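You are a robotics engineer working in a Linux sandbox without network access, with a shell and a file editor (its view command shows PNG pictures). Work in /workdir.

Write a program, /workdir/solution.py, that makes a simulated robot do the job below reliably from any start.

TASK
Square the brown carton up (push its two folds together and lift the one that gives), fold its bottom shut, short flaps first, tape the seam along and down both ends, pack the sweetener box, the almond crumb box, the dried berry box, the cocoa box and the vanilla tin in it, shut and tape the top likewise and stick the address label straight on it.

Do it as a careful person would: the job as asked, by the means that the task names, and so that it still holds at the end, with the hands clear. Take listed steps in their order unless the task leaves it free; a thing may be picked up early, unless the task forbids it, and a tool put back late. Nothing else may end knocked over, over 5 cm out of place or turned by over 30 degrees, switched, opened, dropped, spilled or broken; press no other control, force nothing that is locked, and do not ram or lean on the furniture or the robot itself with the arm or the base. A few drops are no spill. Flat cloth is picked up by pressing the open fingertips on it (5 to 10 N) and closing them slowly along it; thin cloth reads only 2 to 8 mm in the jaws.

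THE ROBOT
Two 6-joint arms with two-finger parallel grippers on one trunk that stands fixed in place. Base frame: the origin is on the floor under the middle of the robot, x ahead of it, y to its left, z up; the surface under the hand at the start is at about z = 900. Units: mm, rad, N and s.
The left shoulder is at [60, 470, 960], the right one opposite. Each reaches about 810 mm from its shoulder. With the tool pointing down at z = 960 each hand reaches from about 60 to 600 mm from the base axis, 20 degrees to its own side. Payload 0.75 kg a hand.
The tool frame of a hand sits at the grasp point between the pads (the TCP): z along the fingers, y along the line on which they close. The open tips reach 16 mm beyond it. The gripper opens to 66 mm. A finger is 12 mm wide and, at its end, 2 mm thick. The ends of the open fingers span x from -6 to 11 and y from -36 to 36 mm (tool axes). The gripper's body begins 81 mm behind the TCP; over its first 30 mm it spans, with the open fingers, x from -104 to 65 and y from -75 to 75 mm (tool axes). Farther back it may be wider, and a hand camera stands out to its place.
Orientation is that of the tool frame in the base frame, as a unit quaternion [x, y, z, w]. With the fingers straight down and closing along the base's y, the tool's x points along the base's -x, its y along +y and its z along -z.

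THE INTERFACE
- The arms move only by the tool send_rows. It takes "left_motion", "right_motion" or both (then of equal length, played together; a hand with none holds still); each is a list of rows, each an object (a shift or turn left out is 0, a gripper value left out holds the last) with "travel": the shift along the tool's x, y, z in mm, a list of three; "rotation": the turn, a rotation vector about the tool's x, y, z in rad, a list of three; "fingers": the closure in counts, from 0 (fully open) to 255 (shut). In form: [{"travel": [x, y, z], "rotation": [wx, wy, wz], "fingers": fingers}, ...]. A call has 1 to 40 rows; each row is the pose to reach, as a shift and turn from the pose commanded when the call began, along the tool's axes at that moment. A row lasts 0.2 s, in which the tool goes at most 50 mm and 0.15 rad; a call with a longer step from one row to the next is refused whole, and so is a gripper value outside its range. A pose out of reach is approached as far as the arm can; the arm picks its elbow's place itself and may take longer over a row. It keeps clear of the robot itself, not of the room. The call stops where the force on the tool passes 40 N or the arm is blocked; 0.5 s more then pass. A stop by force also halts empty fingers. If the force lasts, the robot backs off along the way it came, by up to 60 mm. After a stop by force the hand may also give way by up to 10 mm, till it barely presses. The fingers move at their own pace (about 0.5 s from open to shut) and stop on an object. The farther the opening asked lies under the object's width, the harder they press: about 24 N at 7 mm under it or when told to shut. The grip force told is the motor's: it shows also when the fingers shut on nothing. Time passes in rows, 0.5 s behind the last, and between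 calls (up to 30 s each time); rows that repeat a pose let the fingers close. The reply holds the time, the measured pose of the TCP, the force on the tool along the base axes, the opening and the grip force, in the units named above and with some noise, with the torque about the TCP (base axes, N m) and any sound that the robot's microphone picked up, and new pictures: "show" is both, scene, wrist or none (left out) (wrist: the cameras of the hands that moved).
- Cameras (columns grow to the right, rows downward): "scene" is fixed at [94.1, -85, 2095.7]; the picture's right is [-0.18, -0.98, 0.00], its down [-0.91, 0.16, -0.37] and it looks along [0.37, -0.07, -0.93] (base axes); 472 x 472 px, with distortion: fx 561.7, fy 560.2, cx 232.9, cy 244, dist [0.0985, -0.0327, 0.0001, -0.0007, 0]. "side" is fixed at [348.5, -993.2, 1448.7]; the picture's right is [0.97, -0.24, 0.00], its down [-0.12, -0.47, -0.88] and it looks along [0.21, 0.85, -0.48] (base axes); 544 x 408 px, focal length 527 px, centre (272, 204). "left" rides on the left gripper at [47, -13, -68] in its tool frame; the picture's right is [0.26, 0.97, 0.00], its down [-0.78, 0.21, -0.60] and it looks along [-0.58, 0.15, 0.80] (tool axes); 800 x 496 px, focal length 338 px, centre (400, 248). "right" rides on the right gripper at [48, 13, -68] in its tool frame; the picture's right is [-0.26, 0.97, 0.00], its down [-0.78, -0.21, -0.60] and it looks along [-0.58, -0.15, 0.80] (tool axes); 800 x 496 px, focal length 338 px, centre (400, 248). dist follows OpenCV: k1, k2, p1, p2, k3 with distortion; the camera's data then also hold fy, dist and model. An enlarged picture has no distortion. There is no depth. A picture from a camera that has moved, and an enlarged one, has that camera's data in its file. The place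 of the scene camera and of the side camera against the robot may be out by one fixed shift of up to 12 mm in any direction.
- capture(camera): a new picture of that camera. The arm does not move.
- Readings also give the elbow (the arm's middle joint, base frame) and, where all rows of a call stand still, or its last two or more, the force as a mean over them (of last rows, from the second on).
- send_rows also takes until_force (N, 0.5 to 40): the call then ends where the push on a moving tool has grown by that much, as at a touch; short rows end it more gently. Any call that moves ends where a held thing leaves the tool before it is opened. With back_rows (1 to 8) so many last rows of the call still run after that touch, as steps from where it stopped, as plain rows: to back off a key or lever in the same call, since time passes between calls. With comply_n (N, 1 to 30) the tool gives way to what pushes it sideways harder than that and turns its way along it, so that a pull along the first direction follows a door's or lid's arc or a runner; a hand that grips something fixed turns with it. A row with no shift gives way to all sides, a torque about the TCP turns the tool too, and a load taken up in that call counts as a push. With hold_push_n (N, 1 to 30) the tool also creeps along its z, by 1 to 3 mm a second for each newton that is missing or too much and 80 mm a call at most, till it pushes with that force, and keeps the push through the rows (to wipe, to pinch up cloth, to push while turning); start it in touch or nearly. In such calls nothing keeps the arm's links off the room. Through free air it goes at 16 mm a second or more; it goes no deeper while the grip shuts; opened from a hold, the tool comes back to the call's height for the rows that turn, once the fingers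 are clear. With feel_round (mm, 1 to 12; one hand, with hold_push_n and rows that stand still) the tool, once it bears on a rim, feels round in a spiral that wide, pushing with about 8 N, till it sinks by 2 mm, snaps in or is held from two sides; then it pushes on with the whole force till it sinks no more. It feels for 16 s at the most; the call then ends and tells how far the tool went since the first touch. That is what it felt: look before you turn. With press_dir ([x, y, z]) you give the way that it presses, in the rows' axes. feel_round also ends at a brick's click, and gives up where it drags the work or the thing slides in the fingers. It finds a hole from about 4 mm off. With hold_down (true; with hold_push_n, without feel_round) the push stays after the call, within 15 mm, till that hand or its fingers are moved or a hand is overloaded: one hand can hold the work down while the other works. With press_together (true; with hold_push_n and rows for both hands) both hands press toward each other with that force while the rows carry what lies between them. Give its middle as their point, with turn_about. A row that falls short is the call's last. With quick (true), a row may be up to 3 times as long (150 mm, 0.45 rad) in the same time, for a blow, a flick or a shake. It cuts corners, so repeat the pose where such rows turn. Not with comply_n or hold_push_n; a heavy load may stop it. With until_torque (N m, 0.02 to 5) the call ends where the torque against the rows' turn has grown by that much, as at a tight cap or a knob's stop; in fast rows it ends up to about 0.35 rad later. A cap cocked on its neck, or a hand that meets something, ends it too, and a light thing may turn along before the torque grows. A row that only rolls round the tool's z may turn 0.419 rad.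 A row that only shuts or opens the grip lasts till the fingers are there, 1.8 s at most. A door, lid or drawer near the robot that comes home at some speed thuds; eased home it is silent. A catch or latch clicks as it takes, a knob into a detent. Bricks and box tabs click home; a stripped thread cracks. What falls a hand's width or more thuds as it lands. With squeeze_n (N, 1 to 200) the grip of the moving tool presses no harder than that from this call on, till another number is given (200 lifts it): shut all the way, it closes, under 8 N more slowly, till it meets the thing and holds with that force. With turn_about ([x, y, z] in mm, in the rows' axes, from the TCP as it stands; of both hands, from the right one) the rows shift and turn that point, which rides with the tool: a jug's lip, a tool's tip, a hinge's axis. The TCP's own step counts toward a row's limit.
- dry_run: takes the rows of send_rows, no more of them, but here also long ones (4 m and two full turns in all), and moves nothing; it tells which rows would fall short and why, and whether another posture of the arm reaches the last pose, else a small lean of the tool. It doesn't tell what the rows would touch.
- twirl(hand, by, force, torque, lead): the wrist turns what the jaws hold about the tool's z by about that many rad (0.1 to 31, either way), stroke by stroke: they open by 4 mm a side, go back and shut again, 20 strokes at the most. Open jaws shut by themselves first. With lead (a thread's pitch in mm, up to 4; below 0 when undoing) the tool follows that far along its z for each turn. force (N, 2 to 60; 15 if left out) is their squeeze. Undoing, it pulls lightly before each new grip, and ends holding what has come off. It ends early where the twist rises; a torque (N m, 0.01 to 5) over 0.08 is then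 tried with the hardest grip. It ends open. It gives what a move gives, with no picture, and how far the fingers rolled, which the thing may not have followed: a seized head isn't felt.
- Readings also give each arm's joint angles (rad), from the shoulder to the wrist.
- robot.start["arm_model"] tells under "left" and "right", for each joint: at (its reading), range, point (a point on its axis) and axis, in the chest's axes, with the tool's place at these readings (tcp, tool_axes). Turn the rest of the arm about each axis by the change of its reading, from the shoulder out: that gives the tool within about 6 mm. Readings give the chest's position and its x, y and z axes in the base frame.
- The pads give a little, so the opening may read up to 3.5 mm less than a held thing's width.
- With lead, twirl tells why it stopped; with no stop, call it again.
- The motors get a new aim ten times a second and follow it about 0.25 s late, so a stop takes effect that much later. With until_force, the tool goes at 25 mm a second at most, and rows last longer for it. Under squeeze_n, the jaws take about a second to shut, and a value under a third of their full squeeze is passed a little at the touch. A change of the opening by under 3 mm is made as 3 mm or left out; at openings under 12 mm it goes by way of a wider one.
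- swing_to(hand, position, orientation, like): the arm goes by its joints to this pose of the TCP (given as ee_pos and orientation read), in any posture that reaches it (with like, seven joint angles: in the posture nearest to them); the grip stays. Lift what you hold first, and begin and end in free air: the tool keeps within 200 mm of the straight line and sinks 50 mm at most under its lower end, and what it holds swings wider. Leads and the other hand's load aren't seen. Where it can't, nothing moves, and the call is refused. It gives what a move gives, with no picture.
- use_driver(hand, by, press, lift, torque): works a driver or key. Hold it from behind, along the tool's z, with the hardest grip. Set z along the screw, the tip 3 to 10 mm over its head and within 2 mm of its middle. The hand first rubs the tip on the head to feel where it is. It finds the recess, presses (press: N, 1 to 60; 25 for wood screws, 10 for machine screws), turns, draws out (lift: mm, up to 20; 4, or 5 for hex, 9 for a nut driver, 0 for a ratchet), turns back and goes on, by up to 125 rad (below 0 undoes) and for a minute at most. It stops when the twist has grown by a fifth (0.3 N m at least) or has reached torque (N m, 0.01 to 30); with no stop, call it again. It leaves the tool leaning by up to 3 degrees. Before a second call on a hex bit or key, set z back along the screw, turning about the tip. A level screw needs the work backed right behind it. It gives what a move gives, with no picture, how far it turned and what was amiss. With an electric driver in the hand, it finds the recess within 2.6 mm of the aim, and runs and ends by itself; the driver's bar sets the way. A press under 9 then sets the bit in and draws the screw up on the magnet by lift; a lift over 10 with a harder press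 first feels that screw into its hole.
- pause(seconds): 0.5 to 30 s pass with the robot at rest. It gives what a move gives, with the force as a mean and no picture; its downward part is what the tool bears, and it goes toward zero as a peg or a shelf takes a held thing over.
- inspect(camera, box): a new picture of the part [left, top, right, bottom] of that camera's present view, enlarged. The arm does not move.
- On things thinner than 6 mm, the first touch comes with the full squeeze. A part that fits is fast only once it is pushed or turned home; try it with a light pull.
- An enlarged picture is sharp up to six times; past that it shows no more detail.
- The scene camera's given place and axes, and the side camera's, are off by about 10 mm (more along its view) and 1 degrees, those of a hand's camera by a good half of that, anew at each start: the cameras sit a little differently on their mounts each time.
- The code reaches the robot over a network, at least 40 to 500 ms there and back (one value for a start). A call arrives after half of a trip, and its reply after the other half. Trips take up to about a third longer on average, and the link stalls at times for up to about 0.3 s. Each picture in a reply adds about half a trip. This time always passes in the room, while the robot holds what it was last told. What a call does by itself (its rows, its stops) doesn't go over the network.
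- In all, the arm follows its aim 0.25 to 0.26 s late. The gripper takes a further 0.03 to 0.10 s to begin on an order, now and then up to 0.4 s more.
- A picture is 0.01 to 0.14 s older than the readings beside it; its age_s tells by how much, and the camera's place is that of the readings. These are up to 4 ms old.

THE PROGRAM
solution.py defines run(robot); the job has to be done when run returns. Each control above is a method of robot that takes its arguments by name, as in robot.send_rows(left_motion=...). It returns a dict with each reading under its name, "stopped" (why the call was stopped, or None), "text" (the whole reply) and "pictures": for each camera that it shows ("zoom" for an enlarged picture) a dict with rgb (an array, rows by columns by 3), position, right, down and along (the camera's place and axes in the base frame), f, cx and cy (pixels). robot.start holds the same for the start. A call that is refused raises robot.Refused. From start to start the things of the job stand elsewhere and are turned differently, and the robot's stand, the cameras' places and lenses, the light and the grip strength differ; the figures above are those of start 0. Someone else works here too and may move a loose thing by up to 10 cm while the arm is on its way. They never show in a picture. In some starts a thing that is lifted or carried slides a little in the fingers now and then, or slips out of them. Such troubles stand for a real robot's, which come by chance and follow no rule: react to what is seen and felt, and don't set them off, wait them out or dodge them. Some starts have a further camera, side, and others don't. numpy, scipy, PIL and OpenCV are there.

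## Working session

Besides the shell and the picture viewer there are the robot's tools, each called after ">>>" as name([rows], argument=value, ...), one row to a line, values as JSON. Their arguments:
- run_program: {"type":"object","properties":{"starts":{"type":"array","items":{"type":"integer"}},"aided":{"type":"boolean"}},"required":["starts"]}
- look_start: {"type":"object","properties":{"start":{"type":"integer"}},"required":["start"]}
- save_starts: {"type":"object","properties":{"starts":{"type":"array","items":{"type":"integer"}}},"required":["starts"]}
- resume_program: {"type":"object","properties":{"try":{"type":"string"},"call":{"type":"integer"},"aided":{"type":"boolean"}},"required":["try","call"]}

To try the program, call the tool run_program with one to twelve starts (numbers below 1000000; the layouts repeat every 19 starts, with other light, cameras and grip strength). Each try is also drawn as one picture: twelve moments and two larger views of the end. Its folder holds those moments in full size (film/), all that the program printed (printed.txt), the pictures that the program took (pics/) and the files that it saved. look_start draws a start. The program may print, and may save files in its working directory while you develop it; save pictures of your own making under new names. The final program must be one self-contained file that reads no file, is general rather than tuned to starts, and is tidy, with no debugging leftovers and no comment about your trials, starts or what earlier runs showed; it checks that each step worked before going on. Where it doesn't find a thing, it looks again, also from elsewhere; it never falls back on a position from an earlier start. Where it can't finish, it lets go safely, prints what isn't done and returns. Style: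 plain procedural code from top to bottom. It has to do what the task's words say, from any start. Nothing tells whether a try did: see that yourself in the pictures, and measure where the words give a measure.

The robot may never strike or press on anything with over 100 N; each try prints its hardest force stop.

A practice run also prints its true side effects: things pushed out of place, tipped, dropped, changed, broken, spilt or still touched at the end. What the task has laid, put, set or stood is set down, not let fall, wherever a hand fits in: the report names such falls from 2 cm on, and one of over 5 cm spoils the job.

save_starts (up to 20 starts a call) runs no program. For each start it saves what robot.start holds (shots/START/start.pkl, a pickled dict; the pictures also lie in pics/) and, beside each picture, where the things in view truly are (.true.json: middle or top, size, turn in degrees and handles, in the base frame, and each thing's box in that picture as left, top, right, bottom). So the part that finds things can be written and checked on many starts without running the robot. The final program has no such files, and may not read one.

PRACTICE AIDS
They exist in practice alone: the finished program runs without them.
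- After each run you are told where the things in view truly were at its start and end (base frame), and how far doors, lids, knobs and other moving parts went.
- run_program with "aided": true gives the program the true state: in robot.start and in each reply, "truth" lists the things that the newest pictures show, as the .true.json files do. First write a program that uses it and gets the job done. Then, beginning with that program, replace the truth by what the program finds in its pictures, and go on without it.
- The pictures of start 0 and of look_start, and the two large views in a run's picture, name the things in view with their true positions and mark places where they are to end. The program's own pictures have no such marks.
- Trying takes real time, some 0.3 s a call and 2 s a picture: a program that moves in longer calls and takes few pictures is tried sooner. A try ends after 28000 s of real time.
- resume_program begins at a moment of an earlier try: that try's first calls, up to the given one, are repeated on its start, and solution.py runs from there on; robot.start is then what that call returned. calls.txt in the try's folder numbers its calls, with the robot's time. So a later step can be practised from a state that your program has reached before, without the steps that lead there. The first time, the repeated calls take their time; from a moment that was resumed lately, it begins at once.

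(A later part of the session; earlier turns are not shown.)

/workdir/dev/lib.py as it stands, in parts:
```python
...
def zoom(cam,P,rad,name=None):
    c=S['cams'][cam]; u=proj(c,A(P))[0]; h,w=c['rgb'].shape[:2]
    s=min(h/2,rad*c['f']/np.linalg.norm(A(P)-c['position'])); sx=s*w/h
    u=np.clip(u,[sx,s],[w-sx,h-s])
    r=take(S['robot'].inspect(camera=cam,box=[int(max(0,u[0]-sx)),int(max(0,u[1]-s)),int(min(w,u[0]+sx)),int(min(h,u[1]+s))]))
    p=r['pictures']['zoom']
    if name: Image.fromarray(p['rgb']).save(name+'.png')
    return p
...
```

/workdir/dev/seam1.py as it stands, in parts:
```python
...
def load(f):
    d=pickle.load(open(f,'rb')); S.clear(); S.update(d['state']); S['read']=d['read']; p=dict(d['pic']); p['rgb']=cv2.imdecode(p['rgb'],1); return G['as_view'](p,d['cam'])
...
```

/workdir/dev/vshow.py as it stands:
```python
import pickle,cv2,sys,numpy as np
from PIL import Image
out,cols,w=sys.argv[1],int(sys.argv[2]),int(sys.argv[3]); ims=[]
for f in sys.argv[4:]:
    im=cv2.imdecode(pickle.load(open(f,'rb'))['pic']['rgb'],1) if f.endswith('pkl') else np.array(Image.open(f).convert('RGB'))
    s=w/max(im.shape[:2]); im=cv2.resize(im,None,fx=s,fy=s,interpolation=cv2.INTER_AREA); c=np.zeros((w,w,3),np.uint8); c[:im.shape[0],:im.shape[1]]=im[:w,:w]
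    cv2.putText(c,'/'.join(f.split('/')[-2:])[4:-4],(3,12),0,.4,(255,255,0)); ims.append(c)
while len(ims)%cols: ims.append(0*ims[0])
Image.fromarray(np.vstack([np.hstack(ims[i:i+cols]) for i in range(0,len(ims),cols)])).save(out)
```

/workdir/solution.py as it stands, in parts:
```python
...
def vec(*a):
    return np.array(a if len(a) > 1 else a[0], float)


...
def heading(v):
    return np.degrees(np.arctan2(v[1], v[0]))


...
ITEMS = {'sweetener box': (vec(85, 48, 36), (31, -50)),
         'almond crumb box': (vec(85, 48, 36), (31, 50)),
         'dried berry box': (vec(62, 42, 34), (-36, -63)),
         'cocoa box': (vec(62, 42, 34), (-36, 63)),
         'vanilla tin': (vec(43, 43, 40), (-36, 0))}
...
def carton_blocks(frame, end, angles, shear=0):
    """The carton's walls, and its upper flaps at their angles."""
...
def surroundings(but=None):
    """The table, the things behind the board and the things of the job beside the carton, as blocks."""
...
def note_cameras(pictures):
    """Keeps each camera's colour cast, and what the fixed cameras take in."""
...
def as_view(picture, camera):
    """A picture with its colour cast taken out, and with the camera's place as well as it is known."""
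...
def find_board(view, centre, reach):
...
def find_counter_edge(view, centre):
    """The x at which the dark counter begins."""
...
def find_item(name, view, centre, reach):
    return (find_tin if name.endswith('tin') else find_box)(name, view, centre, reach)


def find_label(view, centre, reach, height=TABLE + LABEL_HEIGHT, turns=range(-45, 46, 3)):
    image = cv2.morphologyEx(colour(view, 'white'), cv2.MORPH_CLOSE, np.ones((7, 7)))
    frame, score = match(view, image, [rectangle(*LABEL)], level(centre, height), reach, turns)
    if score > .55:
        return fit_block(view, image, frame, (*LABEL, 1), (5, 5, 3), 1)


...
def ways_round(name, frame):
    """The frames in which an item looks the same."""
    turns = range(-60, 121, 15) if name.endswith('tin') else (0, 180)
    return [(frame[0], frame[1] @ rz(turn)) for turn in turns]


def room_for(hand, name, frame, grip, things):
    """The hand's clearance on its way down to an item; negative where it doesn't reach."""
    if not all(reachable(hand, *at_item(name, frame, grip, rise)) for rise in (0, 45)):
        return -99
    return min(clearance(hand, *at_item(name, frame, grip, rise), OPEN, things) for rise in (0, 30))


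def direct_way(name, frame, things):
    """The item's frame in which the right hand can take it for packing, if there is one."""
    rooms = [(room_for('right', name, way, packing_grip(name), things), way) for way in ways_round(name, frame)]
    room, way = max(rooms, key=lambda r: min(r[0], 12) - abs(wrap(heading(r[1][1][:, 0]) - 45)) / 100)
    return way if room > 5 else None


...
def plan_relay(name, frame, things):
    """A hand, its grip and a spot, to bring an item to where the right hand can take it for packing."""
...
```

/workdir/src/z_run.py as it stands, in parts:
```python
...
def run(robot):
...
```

View /workdir/pics/m.png

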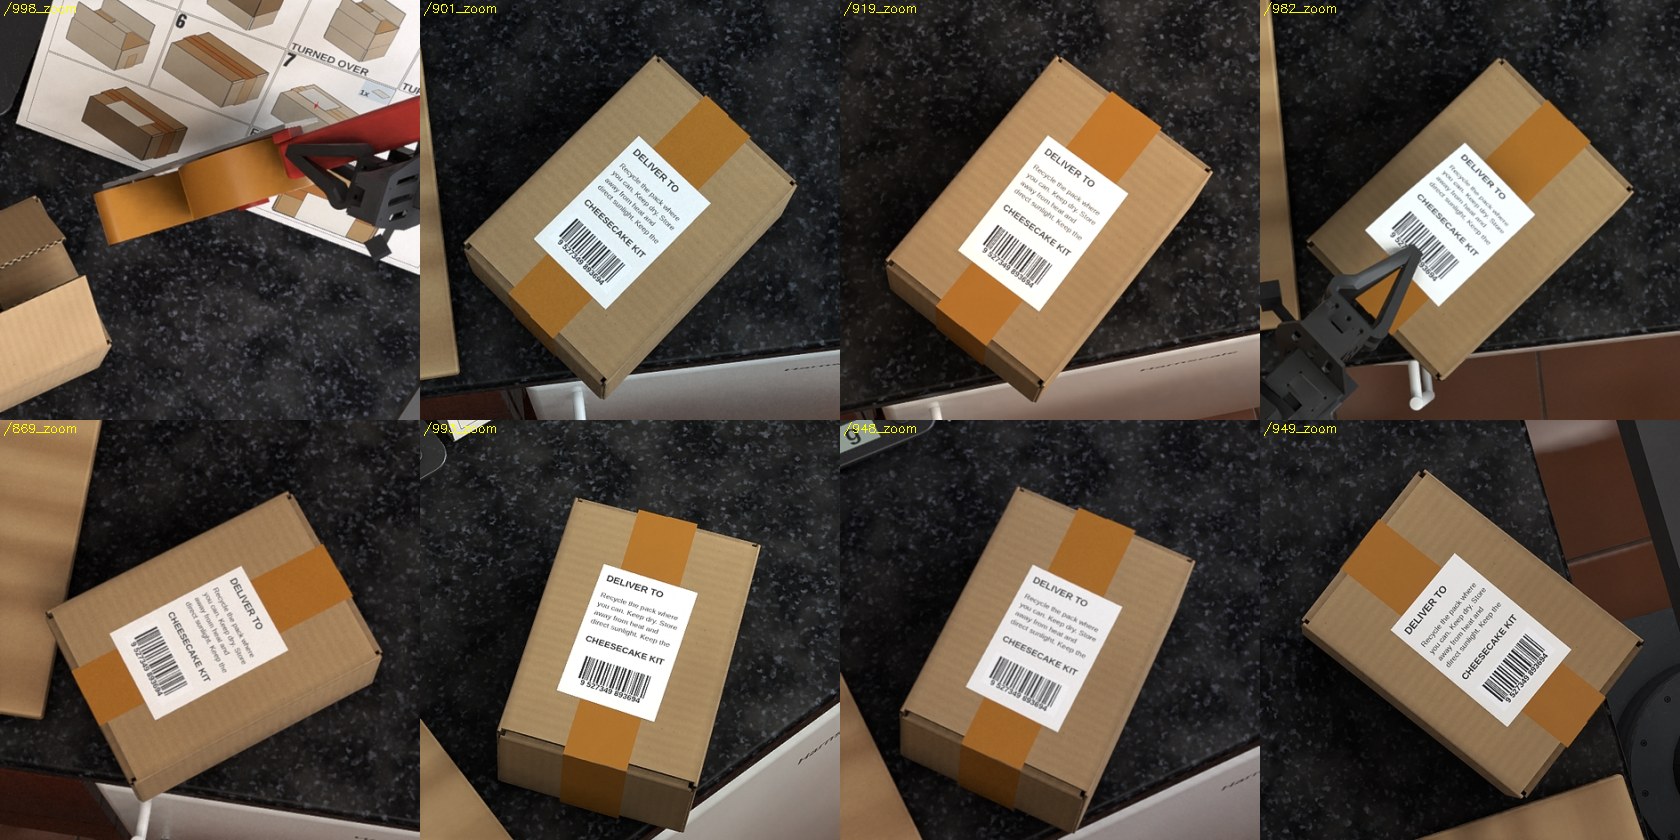

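View /workdir/runs/095_start97/film.png

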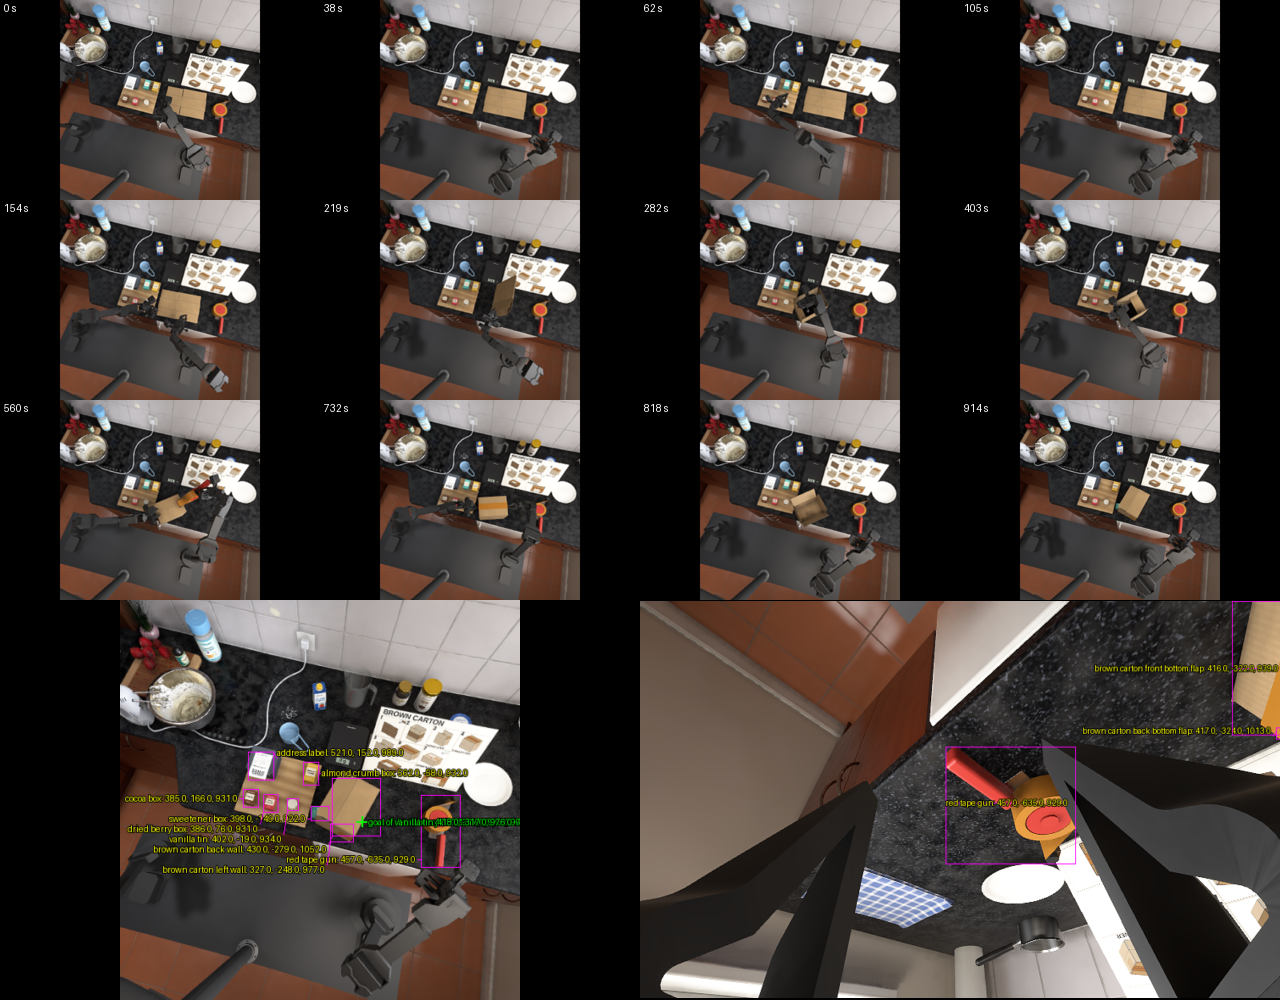

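View /workdir/runs/095_start91/film.png

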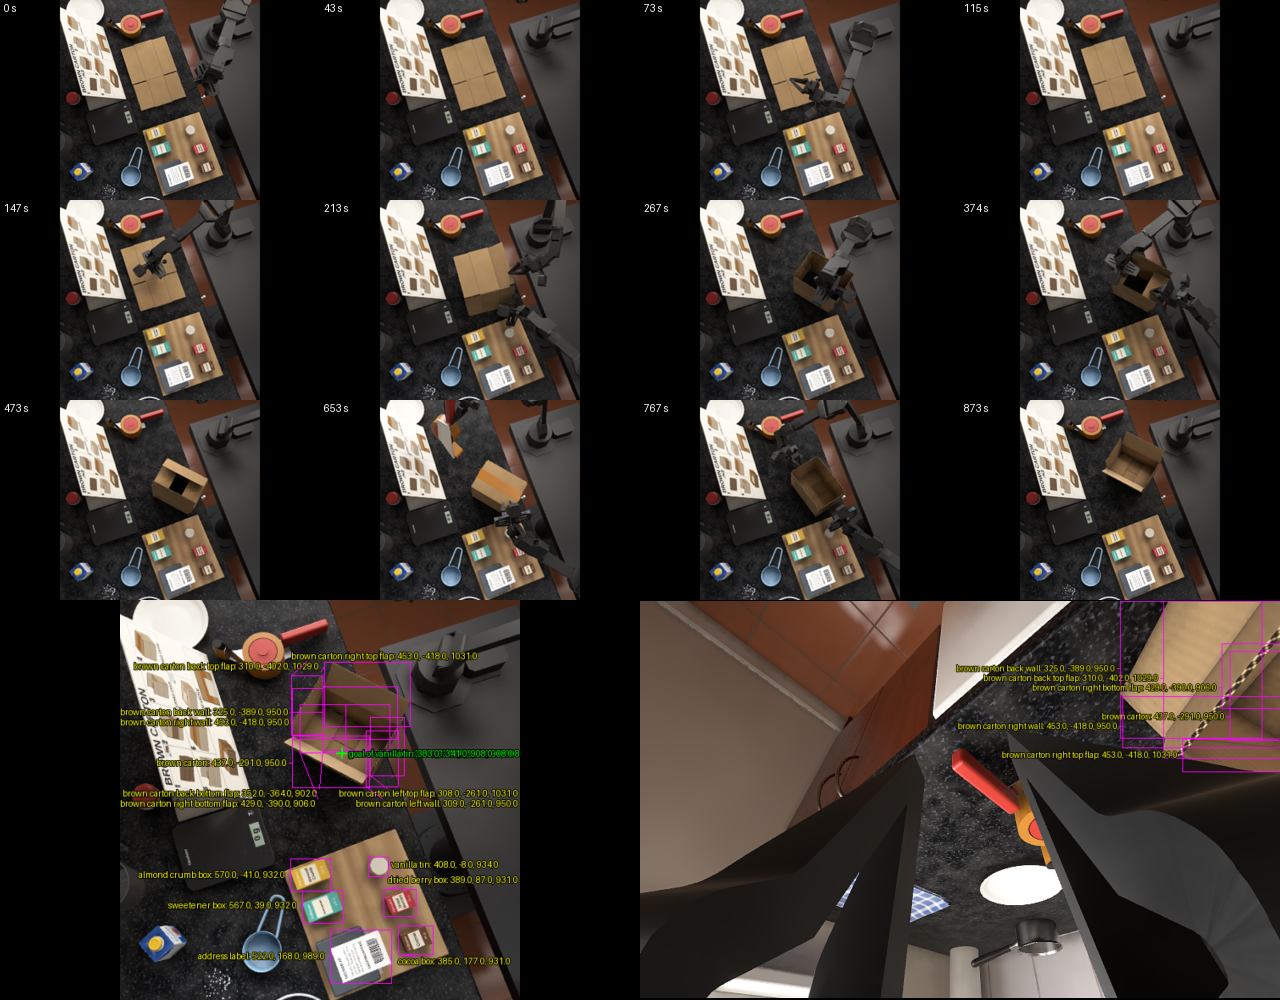

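```bash
cd /workdir; python3 dev/vshow.py pics/m.png 4 400 $(ls runs/095_start92/pics/*zoom*.png | sort -V | tail -1) $(ls runs/095_start97/pics/*.png | sort -V | tail -7); sed -n 2196,2259p solution.py
```

```text
# ---------------------------------------------------------------- packing

BITE, LEAN = 13, 13   # how far the fingertips reach under an item's top, and its lean as it goes in


def packing_grip(name):
    """A grip is the hand's turn against the item, its dip, its offset along the item and its lean sideways."""
    return 0, 76 if name.endswith('tin') else 63, 0, 0


def at_item(name, frame, grip, rise=0):
    turn, dip, offset, lean = grip
    return at(frame, offset, 0, ITEMS[name][0][2] - BITE) + rise * UP, frame[1] @ rx(lean) @ aim(turn, dip)


def ways_round(name, frame):
    """The frames in which an item looks the same."""
    turns = range(-60, 121, 15) if name.endswith('tin') else (0, 180)
    return [(frame[0], frame[1] @ rz(turn)) for turn in turns]


def room_for(hand, name, frame, grip, things):
    """The hand's clearance on its way down to an item; negative where it doesn't reach."""
    if not all(reachable(hand, *at_item(name, frame, grip, rise)) for rise in (0, 45)):
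        return -99
    return min(clearance(hand, *at_item(name, frame, grip, rise), OPEN, things) for rise in (0, 30))


def direct_way(name, frame, things):
    """The item's frame in which the right hand can take it for packing, if there is one."""
    rooms = [(room_for('right', name, way, packing_grip(name), things), way) for way in ways_round(name, frame)]
    room, way = max(rooms, key=lambda r: min(r[0], 12) - abs(wrap(heading(r[1][1][:, 0]) - 45)) / 100)
    return way if room > 5 else None


def free_spots(name):
    """Places where an item can stand, wholly on the board or wholly off it."""
    for x, y, turn in itertools.product(np.arange(S['edge'] + 60, 600, 20), range(-460, 260, 20), range(-60, 91, 15)):
        inside = BOARD[:2] / 2 - np.abs(local(S['board'], vec(x, y, 0))[:2])
        extent = np.abs(S['board'][1].T @ rz(turn))[:2, :2] @ ITEMS[name][0][:2] / 2
        if (inside > extent).all() or (inside < -extent - 15).any():
            yield flat_frame(x, y, turn, TABLE + BOARD[2] * (inside > 0).all())


def plan_relay(name, frame, things):
    """A hand, its grip and a spot, to bring an item to where the right hand can take it for packing."""
    size, picks = ITEMS[name][0], []
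    later = [(turn, *packing_grip(name)[1:]) for turn in (-12, 12)]
    grips = itertools.product((0, 8, -8, 16, -16), (63, 55, 48, 42), (0, -size[0] / 4), (0, 9, -9))
    for grip, hand, way in itertools.product(grips, SHOULDER, ways_round(name, frame)[::3 if size[0] == size[1] else 1]):
        room = room_for(hand, name, way, grip, things)
        if room > 3:
            awkward = abs(grip[0]) / 2 - grip[1] / 6 - grip[2] / 7 + abs(grip[3]) / 3
            picks.append((awkward - min(room, 14), hand, way, grip))
    spots = [spot for spot in sorted(free_spots(name), key=lambda spot: norm(spot[0] - frame[0]))
             if all(stretch('right', *at_item(name, spot, grip, 45)) < REACH - 8 for grip in later)]
    picks.sort(key=lambda pick: pick[0])
    for _, hand, way, grip in picks[:3] + picks[3::8]:
        for spot in spots:
            corners = vec([(*at(spot, x * size[0] / 2, y * size[1] / 2, 28), 0) for x in (-1, 0, 1) for y in (-1, 1)])
            if (room_for(hand, name, spot, grip, things[1:]) > 12 and min(distance(corners, t) for t in things) > 13
                    and all(room_for('right', name, spot, other, things[1:]) > 12 for other in later)):
                return hand, way, grip, spot
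    raise Failed(f'the {name} is out of reach')
```

View /workdir/pics/m.png

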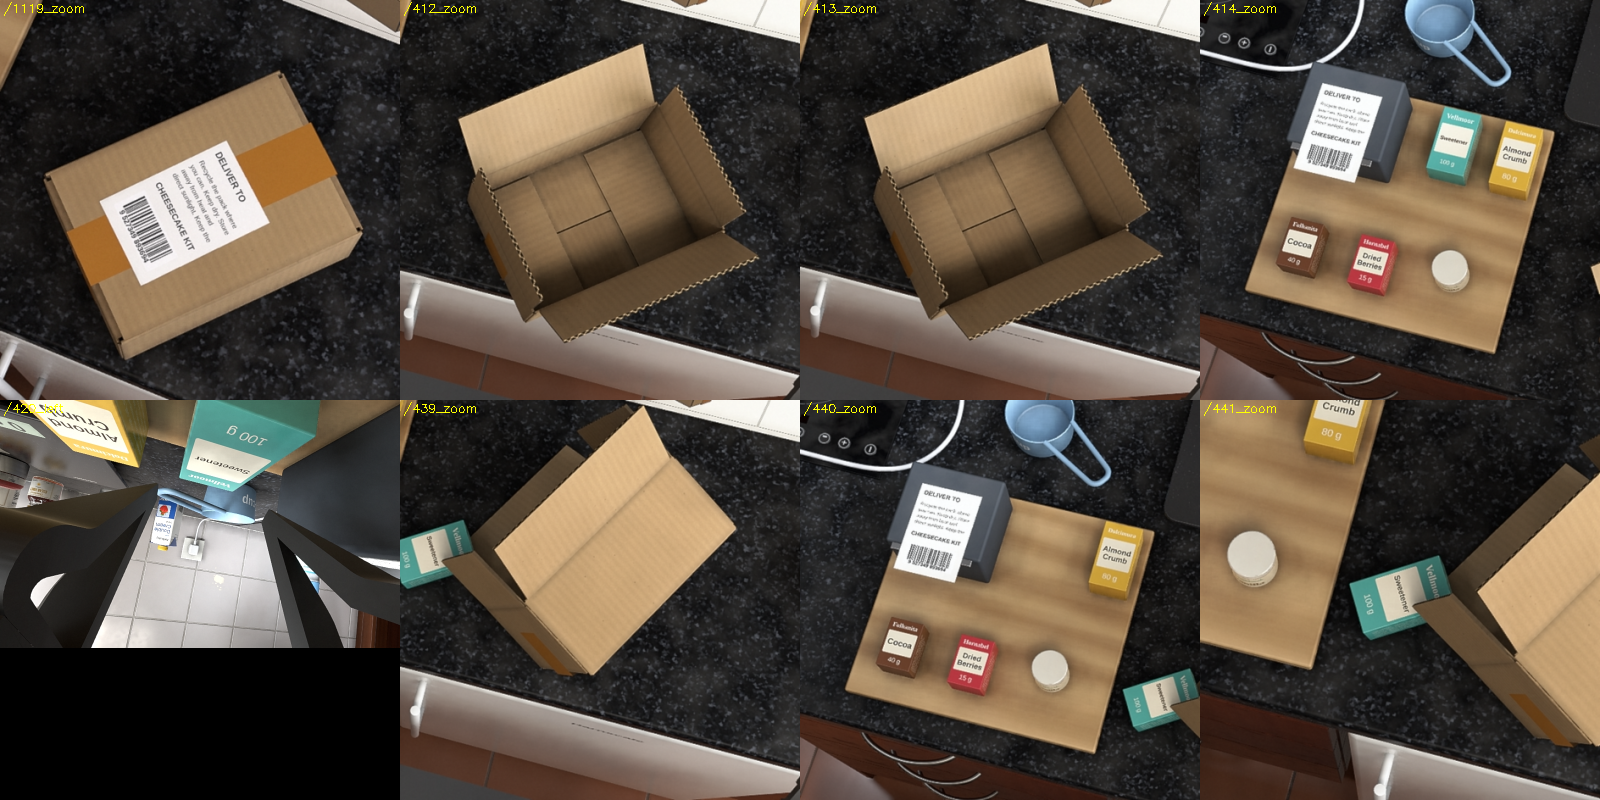

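```bash
cd /workdir; sed -n '/^def surroundings/,/^def /p;/^def see_board/,/^def /p;/^def carton_blocks/,/^def /p;/^def reachable/,/^def /p;/^def flat_frame/,/^def /p' solution.py; grep -n "^ITEMS" -A7 solution.py; grep -n "S\['edge'\] *=\|S\['flaps'\] *=\|S\['error'\] *=\|^BOARD\|^TABLE\|^REACH\|^SPLAY" solution.py; ls runs/095_start91/pics | sort -V | tail -6; grep -n "def see_carton" -A22 solution.py
```

```text
def reachable(hand, p, R, *_):
    return stretch(hand, p, R) <= REACH and inverse(hand, p, R) is not None


def within_reach(hand, p, R):
def flat_frame(x, y, azimuth, z=TABLE):
    return vec(x, y, z), rz(azimuth)


def standing(frame, size, *offset):
def carton_blocks(frame, end, angles, shear=0):
    """The carton's walls, and its upper flaps at their angles."""
    walls, flaps = [], []
    for k, angle in enumerate(angles):
        half, length, hinge = ((HALF_WIDTH, HALF_LENGTH, LONG_HINGE), (HALF_LENGTH, HALF_WIDTH, SHORT_HINGE))[k % 2]
        axes, top = frame[1] @ rz(90 * k + shear * (k % 2)), LID[end] + hinge
        foot = frame[0] + half * frame[1] @ rz(90 * k + shear * (1 - k % 2))[:, 0]
        out, up = on_flap(0, top, angle, FLAP / 2)
        walls.append(standing((foot, axes), (CARD, 2 * length, top)))
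        flaps.append(block(at((foot, axes), out, 0, up), axes @ ry(-angle), (CARD, 2 * length - 5, FLAP)))
    return walls + flaps


def packed_boxes():
def surroundings(but=None):
    """The table, the things behind the board and the things of the job beside the carton, as blocks."""
    behind = vec(S['board'][0][0] + BOARD[0] / 2 + 25, 0, TABLE), ry(30)
    return [block((S['edge'] + 500, 0, TABLE - 50), np.eye(3), (1000, 3000, 100)),
            block(at(behind, 50, 0, 150), behind[1], (100, 3000, 400)),
            standing(S['board'], BOARD),
            standing(S['label'], (120, 118, LABEL_HEIGHT), 26, 0, -LABEL_HEIGHT),
            block(S['label'][0], S['label'][1], (*LABEL, 4)),
            standing(S['gun'], (307, 125, 2 * GUN_HEIGHT), 0, 0, -GUN_HEIGHT),
            *(standing(S[name], size) for name, (size, _) in ITEMS.items() if name != but and name in S)]


# ---------------------------------------------------------------- pictures

# Ranges of hue (degrees), saturation and brightness.
COLOURS = {'card': ((24, 46), (.2, 1), (.09, 2)),
           'wood': ((24, 44), (.2, .66), (.25, 2)),
           'tape': ((22, 44), (.66, 1), (.1, 2)),
           'red': ((-14, 9), (.4, 1), (.12, 2)),
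           'white': ((-120, 240), (0, .17), (.55, 2)),
           'pale': ((-120, 240), (0, .24), (.45, 2)),
           'dark': ((-120, 240), (0, .3), (0, .4)),
           'sweetener box': ((155, 192), (.25, 1), (.2, 2)),
           'almond crumb box': ((39.5, 58), (.5, 1), (.35, 2)),
           'dried berry box': ((-28, 2), (.25, 1), (.3, 2)),
           'cocoa box': ((2, 25), (.25, 1), (.12, .62)),
           'vanilla tin': ((-120, 240), (0, .2), (.5, 2)),
           'tumbled tin': ((-120, 240), (0, .3), (.3, 2))}
CORNERS = vec(list(itertools.product((-1, 1), repeat=3)))
EDGES = vec([np.roll((t, a, b), k) for k in range(3) for a in (-1, 1) for b in (-1, 1)
             for t in np.linspace(-.88, .88, 8)])
EDGE_AXES = np.repeat(np.eye(3), 32, 0)


def note_cameras(pictures):
def see_board(names=()):
    """Finds the board, the label on it and some items."""
    view = look(at(S['board'], 0, 0, 40), 250)
    S['board'] = find('board', find_board, S['board'][0], 300, 110, view)
    see_label(view)
    for name in names:
        see_item(name, view)


def survey():
486:ITEMS = {'sweetener box': (vec(85, 48, 36), (31, -50)),
487-         'almond crumb box': (vec(85, 48, 36), (31, 50)),
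488-         'dried berry box': (vec(62, 42, 34), (-36, -63)),
489-         'cocoa box': (vec(62, 42, 34), (-36, 63)),
490-         'vanilla tin': (vec(43, 43, 40), (-36, 0))}
491-BOARD = vec(300, 320, 14)
492-LABEL = vec(114, 76)
493-LABEL_HEIGHT = 89.0
100:REACH = 596.0    # shoulder to wrist
472:TABLE = 900.0
491:BOARD = vec(300, 320, 14)
1127:    S['edge'] = find_counter_edge(view, S['board'][0])
1146:    origin, axes, S['flaps'] = find('carton', finder, at(S['carton'], 0, 0, 100), 210, 60)
1629:SPLAY = 35   # how far the top's long flaps rest outward while the carton is packed
400_zoom.json
400_zoom.png
401_zoom.json
401_zoom.png
402_zoom.json
402_zoom.png
1133:def see_carton(end, short, long, limits=None):
1134-    """Finds the standing carton. Its upper short and long flaps are expected at those angles, the long within limits."""
1135-    angles = np.ravel(np.transpose([np.broadcast_to(long, 2), (short, short)])) * 1.
1136-    low, high = angles + np.outer((-1, 1), (24, 36) * 2) * (angles[::2].min() < 85)
1137-    if limits:
1138-        low[::2], high[::2] = limits
1139-
1140-    def finder(view, centre, reach):
1141-        S['carton view'] = view
1142-        expected = level(centre, TABLE), S['carton'][1]
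1143-        return find_carton(view, expected, end, angles, low, np.minimum(high, 93), min(reach, 160))
1144-
1145-    S['end'] = end
1146-    origin, axes, S['flaps'] = find('carton', finder, at(S['carton'], 0, 0, 100), 210, 60)
1147-    S['carton'] = origin, axes
1148-    return S['carton']
1149-
1150-
1151-def see_long_flap(end, side):
1152-    see_carton(end, 85, S['flaps'][::2], (-52, 64))
1153-    return S['flaps'][side]
1154-
1155-
```

```bash
cd /workdir; sed -n 1112,1131p solution.py; cat > /tmp/t91.py <<'E'
import sys, time, json, importlib.util, numpy as np, itertools
from PIL import Image
spec=importlib.util.spec_from_file_location('s',sys.argv[1]); m=importlib.util.module_from_spec(spec); spec.loader.exec_module(m)
S=m.S; F=m.flat_frame
S['edge']=float(sys.argv[2]); 
S['board']=F(474,80,2); S['label']=F(522,168,2,989); S['gun']=F(470,-640,0,929)
for n,(x,y) in {'sweetener box':(567,39),'almond crumb box':(570,-41),'dried berry box':(389,87),'cocoa box':(385,177),'vanilla tin':(408,-8)}.items(): S[n]=F(x,y,2.5,914)
carton=F(383,-341,43); name='sweetener box'
things=m.surroundings(name)+m.carton_blocks(carton,'top',[-34,0,-33,0])
print('direct',m.direct_way(name,S[name],things) is not None)
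size=m.ITEMS[name][0]
grips=itertools.product((0,8,-8,16,-16),(63,55,48,42),(0,-size[0]/4),(0,9,-9))
r=sorted([(round(m.room_for(h,name,w,g,things),1),h,g) for g,h,w in itertools.product(grips,m.SHOULDER,m.ways_round(name,S[name]))],reverse=True)
print(r[:6], sum(x[0]>3 for x in r))
t=time.time()
try:
    h,w,g,s=m.plan_relay(name,S[name],things); print(h,g,s[0],m.heading(s[1][:,0]))
except m.Failed as e: print('FAILED',e)
print(time.time()-t)
E
timeout 40 python3 /tmp/t91.py solution.py 265
```

```text
def see_board(names=()):
    """Finds the board, the label on it and some items."""
    view = look(at(S['board'], 0, 0, 40), 250)
    S['board'] = find('board', find_board, S['board'][0], 300, 110, view)
    see_label(view)
    for name in names:
        see_item(name, view)


def survey():
    """Finds all the things of the job, in front of the robot."""
    view = look()
    S['flat'] = find('flat carton', find_flat, vec(480, -200, TABLE), 500, 300, view)
    S['board'] = find('board', find_board, at(S['flat'], 0, 330, 0), 450, 250, view)
    S['edge'] = find_counter_edge(view, S['board'][0])
    S['label'] = find('label', find_label, S['board'][0], 300, 220, view)
    S['gun'] = find('tape gun', find_gun, at(S['flat'], 0, 0, GUN_HEIGHT) - 350 * Y, 300, 220)
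    see_board(ITEMS)

direct False
[(np.float64(10.6), 'left', (8, 55, np.float64(-21.25), -9)), (np.float64(10.4), 'left', (8, 48, np.float64(-21.25), -9)), (np.float64(10.3), 'left', (8, 48, 0, -9)), (np.float64(8.1), 'left', (0, 42, 0, 0)), (np.float64(8.1), 'left', (-8, 48, np.float64(-21.25), 9)), (np.float64(7.9), 'left', (8, 42, 0, -9))] 19
left (0, 42, 0, 0) [ 325. -160.  900.] -59.99999999999999
0.5235395431518555
```

```bash
cd /workdir; cat > /tmp/t91b.py <<'E'
import sys, time, importlib.util, numpy as np, itertools
spec=importlib.util.spec_from_file_location('s',sys.argv[1]); m=importlib.util.module_from_spec(spec); spec.loader.exec_module(m)
S=m.S; F=m.flat_frame
seed=int(sys.argv[2]); rng=np.random.default_rng(seed)
c=rng.normal(0,3,2); N=lambda s=2.5: rng.normal(0,s)
S['edge']=float(rng.uniform(260,310))
S['board']=F(474+c[0]+N(),80+c[1]+N(),2+N(1)); S['label']=F(522+c[0]+N(),168+c[1]+N(),2+N(1),989); S['gun']=F(470,-640,0,929)
for n,(x,y) in {'sweetener box':(567,39),'almond crumb box':(570,-41),'dried berry box':(389,87),'cocoa box':(385,177),'vanilla tin':(408,-8)}.items(): S[n]=F(x+c[0]+N(1.5),y+c[1]+N(1.5),2.5+N(1.5),914)
carton=F(383+c[0]+N(),-341+c[1]+N(),43+N(1)); name='sweetener box'
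things=m.surroundings(name)+m.carton_blocks(carton,'top',[-34,0,-33,0])
size=m.ITEMS[name][0]
grips=itertools.product((0,8,-8,16,-16),(63,55,48,42),(0,-size[0]/4),(0,9,-9))
r=[m.room_for(h,name,w,g,things) for g,h,w in itertools.product(grips,m.SHOULDER,m.ways_round(name,S[name]))]
t=time.time()
try:
    h,w,g,s=m.plan_relay(name,S[name],things); o=(h,np.round(g),s[0],round(m.heading(s[1][:,0])))
except m.Failed as e: o='FAILED'
print(seed,'edge',round(S['edge']),'picks',sum(x>3 for x in r),round(max(r),1),o,round(time.time()-t,1))
E
seq 0 15 | OMP_NUM_THREADS=1 timeout 50 xargs -P 8 -n1 python3 /tmp/t91b.py solution.py | sort -n
```

```text
0 edge 262 picks 25 11.3 ('left', array([ 0, 48,  0, -9]), array([ 362.0486762, -160.       ,  900.       ]), -30) 2.2
1 edge 267 picks 20 12.3 ('left', array([ 0, 42,  0,  0]), array([ 427.20798064, -140.        ,  900.        ]), -45) 1.9
2 edge 301 picks 20 10.5 ('left', array([ 0, 42,  0,  0]), array([ 360.71128703, -160.        ,  900.        ]), -45) 2.0
3 edge 300 picks 10 9.9 ('left', array([  0.,  48., -21.,   0.]), array([ 440.06372326, -160.        ,  900.        ]), -60) 1.8
4 edge 309 picks 20 9.1 ('left', array([  0.,  48., -21.,   0.]), array([ 368.81218529, -160.        ,  900.        ]), -45) 2.0
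5 edge 286 picks 11 8.1 ('left', array([  0.,  48., -21.,   0.]), array([ 385.76627805, -160.        ,  900.        ]), -60) 2.0
6 edge 278 picks 28 12.0 ('left', array([ 0, 42,  0,  0]), array([ 438.45336199, -140.        ,  900.        ]), -60) 2.1
7 edge 299 picks 25 13.0 ('left', array([ 0, 42,  0,  0]), array([ 378.78428451, -140.        ,  900.        ]), -30) 2.0
8 edge 276 picks 21 11.3 ('left', array([ 0, 42,  0,  0]), array([ 435.93554192, -160.        ,  900.        ]), -60) 2.1
9 edge 290 picks 26 9.9 ('left', array([  0.,  55., -21.,  -9.]), array([ 370.1574075, -160.       ,  900.       ]), -45) 2.1
10 edge 301 picks 22 11.9 ('left', array([ 0, 48,  0,  0]), array([ 361.42224426, -160.        ,  900.        ]), -45) 1.9
11 edge 290 picks 22 11.5 ('left', array([ 0, 48,  0,  0]), array([ 370.07491788, -140.        ,  900.        ]), -30) 2.0
12 edge 269 picks 15 9.2 ('left', array([ 0, 42,  0,  0]), array([ 429.46601923, -140.        ,  900.        ]), -60) 2.0
13 edge 301 picks 12 9.9 ('left', array([ 0, 42,  0,  0]), array([ 360.55116994, -160.        ,  900.        ]), -30) 1.9
14 edge 295 picks 13 8.8 ('left', array([ 0, 42,  0,  0]), array([ 355.13696528, -160.        ,  900.        ]), -30) 2.2
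15 edge 289 picks 23 11.5 ('left', array([  0.,  48., -21.,   0.]), array([ 368.57986285, -160.        ,  900.        ]), -45) 2.1
```

```bash
cd /workdir; sed -n '/^def note_cameras/,/^def pixels/p' solution.py | head -70; sed -n '/^def see_label/,/^def see_board/p;/^def find(/,/^def /p' solution.py | head -70; cat runs/095_start91/pics/402_zoom.json | head -c 700; ls runs/095_start91/pics | sort -V | head -8
```

```text
def note_cameras(pictures):
    """Keeps each camera's colour cast, and what the fixed cameras take in."""
    S.update(cast={}, fixed={}, error={name: np.zeros(9 if name in SHOULDER else 6) for name in (*SHOULDER, *pictures)})
    for camera, picture in pictures.items():
        rgb = cv2.blur(picture['rgb'], (3, 3)).reshape(-1, 3).astype(float)
        grey = rgb[(rgb.min(1) > .75 * rgb.max(1)) & (rgb.max(1) < 250)].sum(0) + 1
        S['cast'][camera] = grey / grey.mean()
        if camera not in SHOULDER:
            S['fixed'][camera] = {**pinhole(picture), 'size': picture['rgb'].shape[1::-1]}


def pinhole(picture):
    return {'eye': vec(picture['position']), 'axes': vec(picture['right'], picture['down'], picture['along']).T,
            'f': picture['f'], 'centre': vec(picture['cx'], picture['cy'])}


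def corrected(view, error):
    return {**view, 'eye': view['eye'] + error[:3], 'axes': rot(np.radians(error[3:])) @ view['axes']}


def as_view(picture, camera):
    """A picture with its colour cast taken out, and with the camera's place as well as it is known."""
    rgb = cv2.GaussianBlur(np.float32(picture['rgb'] / 255 / S['cast'][camera]), (0, 0), 0.8)
    hue, saturation, brightness = cv2.split(cv2.cvtColor(rgb, cv2.COLOR_RGB2HSV))
    view = {**pinhole(picture), 'rgb': rgb, 'hsv': ((hue + 120) % 360 - 120, saturation, brightness)}
    if camera in SHOULDER:
        (read_p, read_R, _), (p, R) = as_read(camera), where(camera)
        return {**view, 'eye': p + R @ read_R.T @ (view['eye'] - read_p), 'axes': R @ read_R.T @ view['axes']}
    return corrected(view, S['error'][camera])


def pixels(view, points):
def find(what, finder, centre, radius, reach, view=None):
    """Looks for a thing where it is expected, then farther round and from elsewhere."""
    found = view and finder(view, centre, reach)
    if not (found and well_inside(view, found[0])):
        found = finder(look(found[0] if found else centre, radius), centre, reach)
    if not found:
        rough = next(filter(None, (finder(other, centre, reach + 250) for other in other_views(centre, radius))), None)
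        require(rough, f'the {what} was not found')
        found = finder(look(rough[0], radius), rough[0], 50) or rough
    return found


def see_flat(expected=None):
def see_label(view=None):
    S['label'] = find('label', find_label, S['label'][0], 170, 110, view)
    return S['label']


def see_item(name, view=None):
    centre, reach = (S[name][0], 125) if name in S else (S['board'][0], 200)
    S[name] = find(name, lambda *a: find_item(name, *a), centre, reach + 60, reach, view)


def see_board(names=()):
{"position": [595.9, 51.5, 2180.1], "right": [-0.9437, 0.3308, 0.0], "down": [0.3217, 0.9179, -0.2323], "along": [-0.0768, -0.2192, -0.9727], "f": 1174.9, "cx": 128.5, "cy": 30.4, "age_s": 0.095}000_left.json
000_left.png
000_right.json
000_right.png
000_scene.json
000_scene.png
000_side.json
000_side.png
```

View /workdir/runs/095_start91/pics/402_zoom.png

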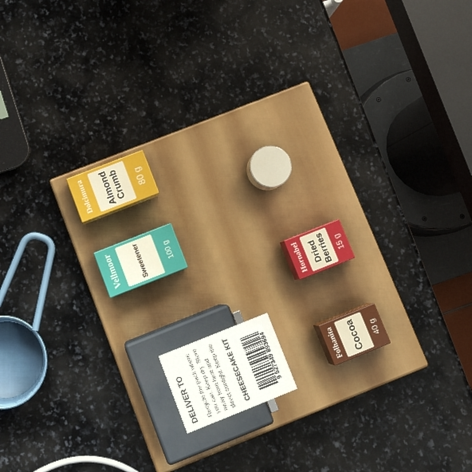

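```bash
cd /workdir; cat > /tmp/t91c.py <<'E'
import sys, time, json, importlib.util, numpy as np, itertools
from PIL import Image
spec=importlib.util.spec_from_file_location('s',sys.argv[1]); m=importlib.util.module_from_spec(spec); spec.loader.exec_module(m)
S=m.S; F=m.flat_frame; D='runs/095_start91/pics/'
def pic(n): return {**json.load(open(D+n+'.json')),'rgb':np.array(Image.open(D+n+'.png').convert('RGB'))}
m.note_cameras({c:pic('000_'+c) for c in('left','right','scene','side')})
v=m.as_view(pic('402_zoom'),'scene'); T={'sweetener box':(567,39),'almond crumb box':(570,-41),'dried berry box':(389,87),'cocoa box':(385,177),'vanilla tin':(408,-8)}
S['gun']=F(470,-640,0,929)
S['board']=m.find_board(v,m.vec(474,80,900),110); S['label']=m.find_label(v,m.vec(522,168,989),110)
for n,(x,y) in T.items(): S[n]=m.find_item(n,v,m.vec(x,y,914),125)
for n in('board','label',*T): print(n,S[n][0].round(),round(m.heading(S[n][1][:,0]),1),T.get(n))
d=np.mean([S[n][0][:2]-T[n] for n in T],0); print('shift',d)
import glob
for f in sorted(glob.glob(D+'0*_zoom.png'))[:3]:
    try: print(f,m.find_counter_edge(m.as_view(pic(f[len(D):-4]),'scene'),S['board'][0]))
    except Exception as e: print(f,e)
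for n in('board','label',*T): S[n]=(S[n][0]-(*d,0),S[n][1])
name='sweetener box'; size=m.ITEMS[name][0]
for edge in (290,330):
  S['edge']=edge; things=m.surroundings(name)+m.carton_blocks(F(383,-341,43),'top',[-34,0,-33,0])
  grips=itertools.product((0,8,-8,16,-16),(63,55,48,42),(0,-size[0]/4),(0,9,-9))
  r=[m.room_for(h,name,w,g,things) for g,h,w in itertools.product(grips,m.SHOULDER,m.ways_round(name,S[name]))]
  try: h,w,g,s=m.plan_relay(name,S[name],things); o=(h,np.round(g),s[0])
  except m.Failed: o='FAILED'
  print(edge,sum(x>3 for x in r),round(max(r),1),o)
E
timeout 40 python3 /tmp/t91c.py solution.py
```

```text
Traceback (most recent call last):
  File "/tmp/t91c.py", line 10, in <module>
    for n,(x,y) in T.items(): S[n]=m.find_item(n,v,m.vec(x,y,914),125)
                                   ~~~~~~~~~~~^^^^^^^^^^^^^^^^^^^^^^^^
  File "/workdir/solution.py", line 858, in find_item
    return (find_tin if name.endswith('tin') else find_box)(name, view, centre, reach)
           ~~~~~~~~~~~~~~~~~~~~~~~~~~~~~~~~~~~~~~~~~~~~~~~~^^^^^^^^^^^^^^^^^^^^^^^^^^^
  File "/workdir/solution.py", line 827, in find_box
    size, image = ITEMS[name][0], box_image(view, name, centre)
                                  ~~~~~~~~~^^^^^^^^^^^^^^^^^^^^
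  File "/workdir/solution.py", line 819, in box_image
    own = on_counter(view, cv2.morphologyEx(colour(view, name), cv2.MORPH_OPEN, np.ones((3, 3))))
  File "/workdir/solution.py", line 811, in on_counter
    normal = np.cross(vec(S['edge'] - 10, 0, TABLE) - view['eye'], Y) @ view['axes']
                          ~^^^^^^^^
KeyError: 'edge'
```

```bash
cd /workdir; sed -i "s/^S\['gun'\]=F(470,-640,0,929)/S['gun']=F(470,-640,0,929); S['edge']=290./" /tmp/t91c.py; timeout 40 python3 /tmp/t91c.py solution.py
```

```text
board [474.  50. 900.] 1.4 None
label [524. 138. 989.] 1.4 None
sweetener box [568.   7. 914.] 1.8 (567, 39)
almond crumb box [570. -75. 914.] 2.8 (570, -41)
dried berry box [390.  57. 914.] 1.5 (389, 87)
cocoa box [387. 149. 914.] 0.5 (385, 177)
vanilla tin [407. -39. 914.] 0.0 (408, -8)
shift [  0.51014111 -31.00741256]
runs/095_start91/pics/002_zoom.png 279.84888888888753
runs/095_start91/pics/003_zoom.png 321.84888888888753
runs/095_start91/pics/005_zoom.png 283.84888888888753
290 21 11.9 ('left', array([ 0, 42,  0,  0]), array([ 390., -140.,  900.]))
330 21 11.9 ('left', array([ 0, 42,  0,  0]), array([ 390., -140.,  900.]))
```

```bash
cd /workdir; cat > /tmp/t91d.py <<'E'
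import sys
exec(open('/tmp/t91c.py').read().split("import glob")[0].replace("print(","(lambda *a:0)("))
off=np.array([float(sys.argv[2]),float(sys.argv[3]),0])
for n in('board','label',*T): S[n]=(S[n][0]-(*d,0)+off,S[n][1])
name='sweetener box'; size=m.ITEMS[name][0]; S['edge']=280+off[0]
things=m.surroundings(name)+m.carton_blocks(F(383+off[0],-341+off[1],43),'top',[-34,0,-33,0])
grips=itertools.product((0,8,-8,16,-16),(63,55,48,42),(0,-size[0]/4),(0,9,-9))
r=[m.room_for(h,name,w,g,things) for g,h,w in itertools.product(grips,m.SHOULDER,m.ways_round(name,S[name]))]
try: h,w,g,s=m.plan_relay(name,S[name],things); o=(h,np.round(g),s[0].round())
except m.Failed: o='FAILED'
print(off[:2],sum(x>3 for x in r),round(max(r),1),o)
E
printf "0 -10\n0 -20\n0 -30\n0 10\n0 20\n10 0\n20 0\n-10 0\n-20 0\n10 -10\n10 10\n-10 -10\n" | OMP_NUM_THREADS=1 timeout 50 xargs -P 6 -L1 python3 /tmp/t91d.py solution.py; cmp solution.py dev/final_v3.py && echo unchanged
```

```text
[  0. -20.] 14 9.7 ('left', array([ 0, 48,  0, -9]), array([ 360., -160.,  900.]))
[  0. -10.] 18 11.0 ('left', array([ 0, 42,  0,  0]), array([ 440., -160.,  900.]))
[ 0. 10.] 32 14.4 ('left', array([  0.,  55., -21.,   0.]), array([ 420., -140.,  900.]))
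[10.  0.] 17 11.0 ('left', array([ 0, 42,  0,  0]), array([ 390., -140.,  900.]))
[  0. -30.] 15 9.7 ('right', array([ 0, 42,  0,  9]), array([ 560., -180.,  900.]))
[ 0. 20.] 36 14.4 ('left', array([  0.,  55., -21.,   0.]), array([ 380., -120.,  900.]))
[20.  0.] 12 11.0 ('left', array([ 0, 42,  0,  0]), array([ 400., -140.,  900.]))
[ 10. -10.] 12 11.0 ('left', array([ 0, 42,  0,  0]), array([ 430., -160.,  900.]))
[10. 10.] 21 11.9 ('left', array([ 0, 42,  0,  0]), array([ 430., -140.,  900.]))
[-20.   0.] 38 14.4 ('left', array([  0.,  55., -21.,   0.]), array([ 360., -140.,  900.]))
[-10.   0.] 33 14.4 ('left', array([  0.,  55., -21.,   0.]), array([ 350., -140.,  900.]))
[-10. -10.] 26 11.9 ('left', array([ 0, 42,  0,  0]), array([ 430., -160.,  900.]))
unchanged
```

```bash
cd /workdir; python3 - <<'E'
import glob,re,subprocess
fs=sorted(glob.glob('runs/095_start100/pics/*zoom.png'),key=lambda f:int(re.search(r'/(\d+)_',f.split('pics')[1])[1]))
sel=[f for f in fs if 560<int(re.search(r'/(\d+)_',f.split('pics')[1])[1])<760]
sel=sel[::max(1,len(sel)//12)][:12]
subprocess.run(['python3','dev/vshow.py','pics/m.png','4','330',*sel])
E
```

```text
(no output)
```

View /workdir/pics/m.png

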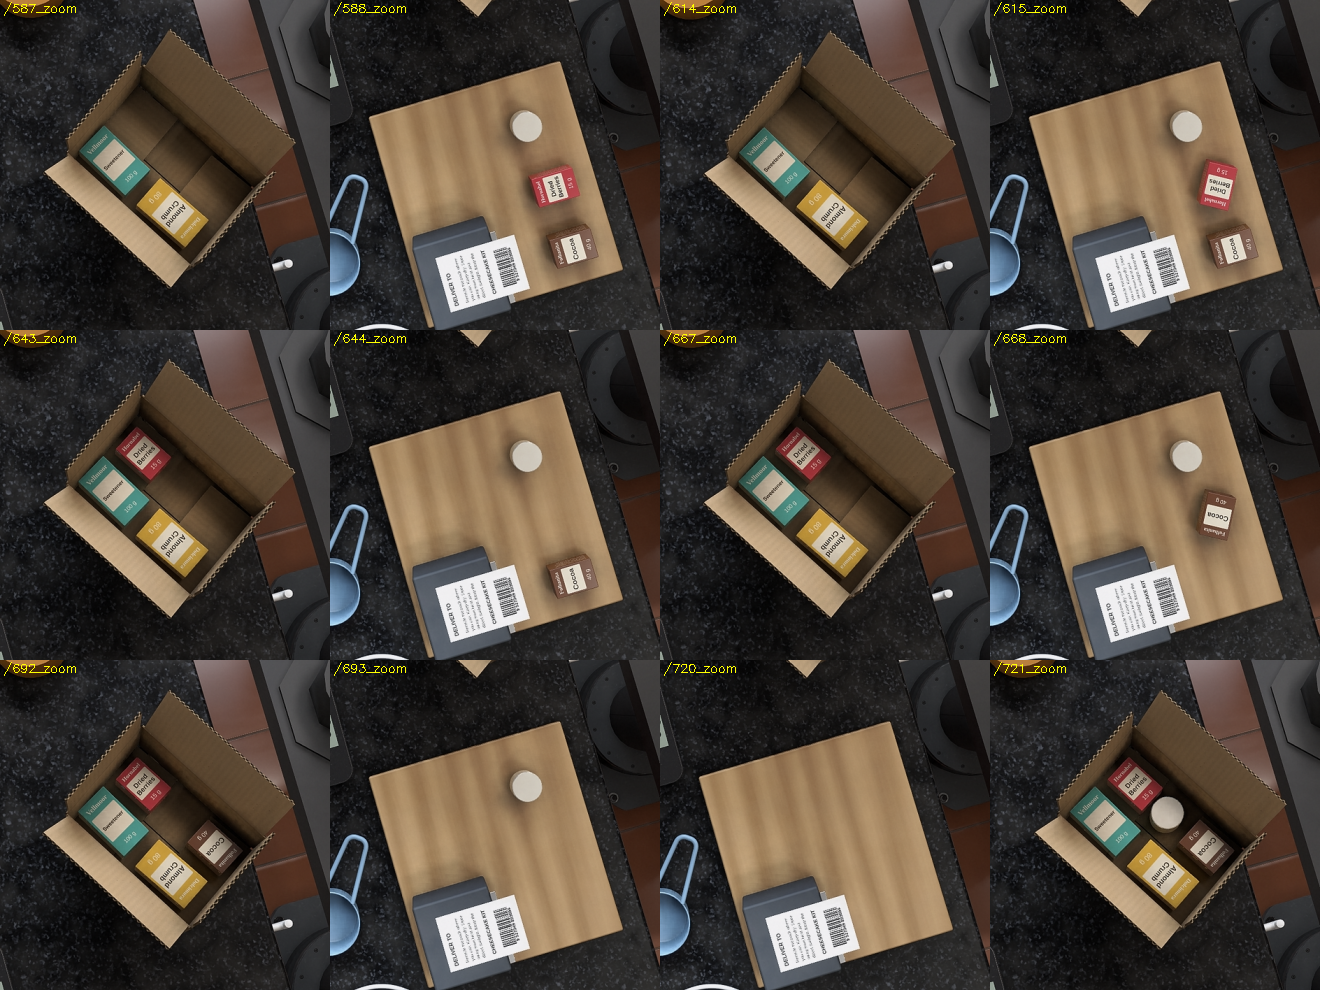

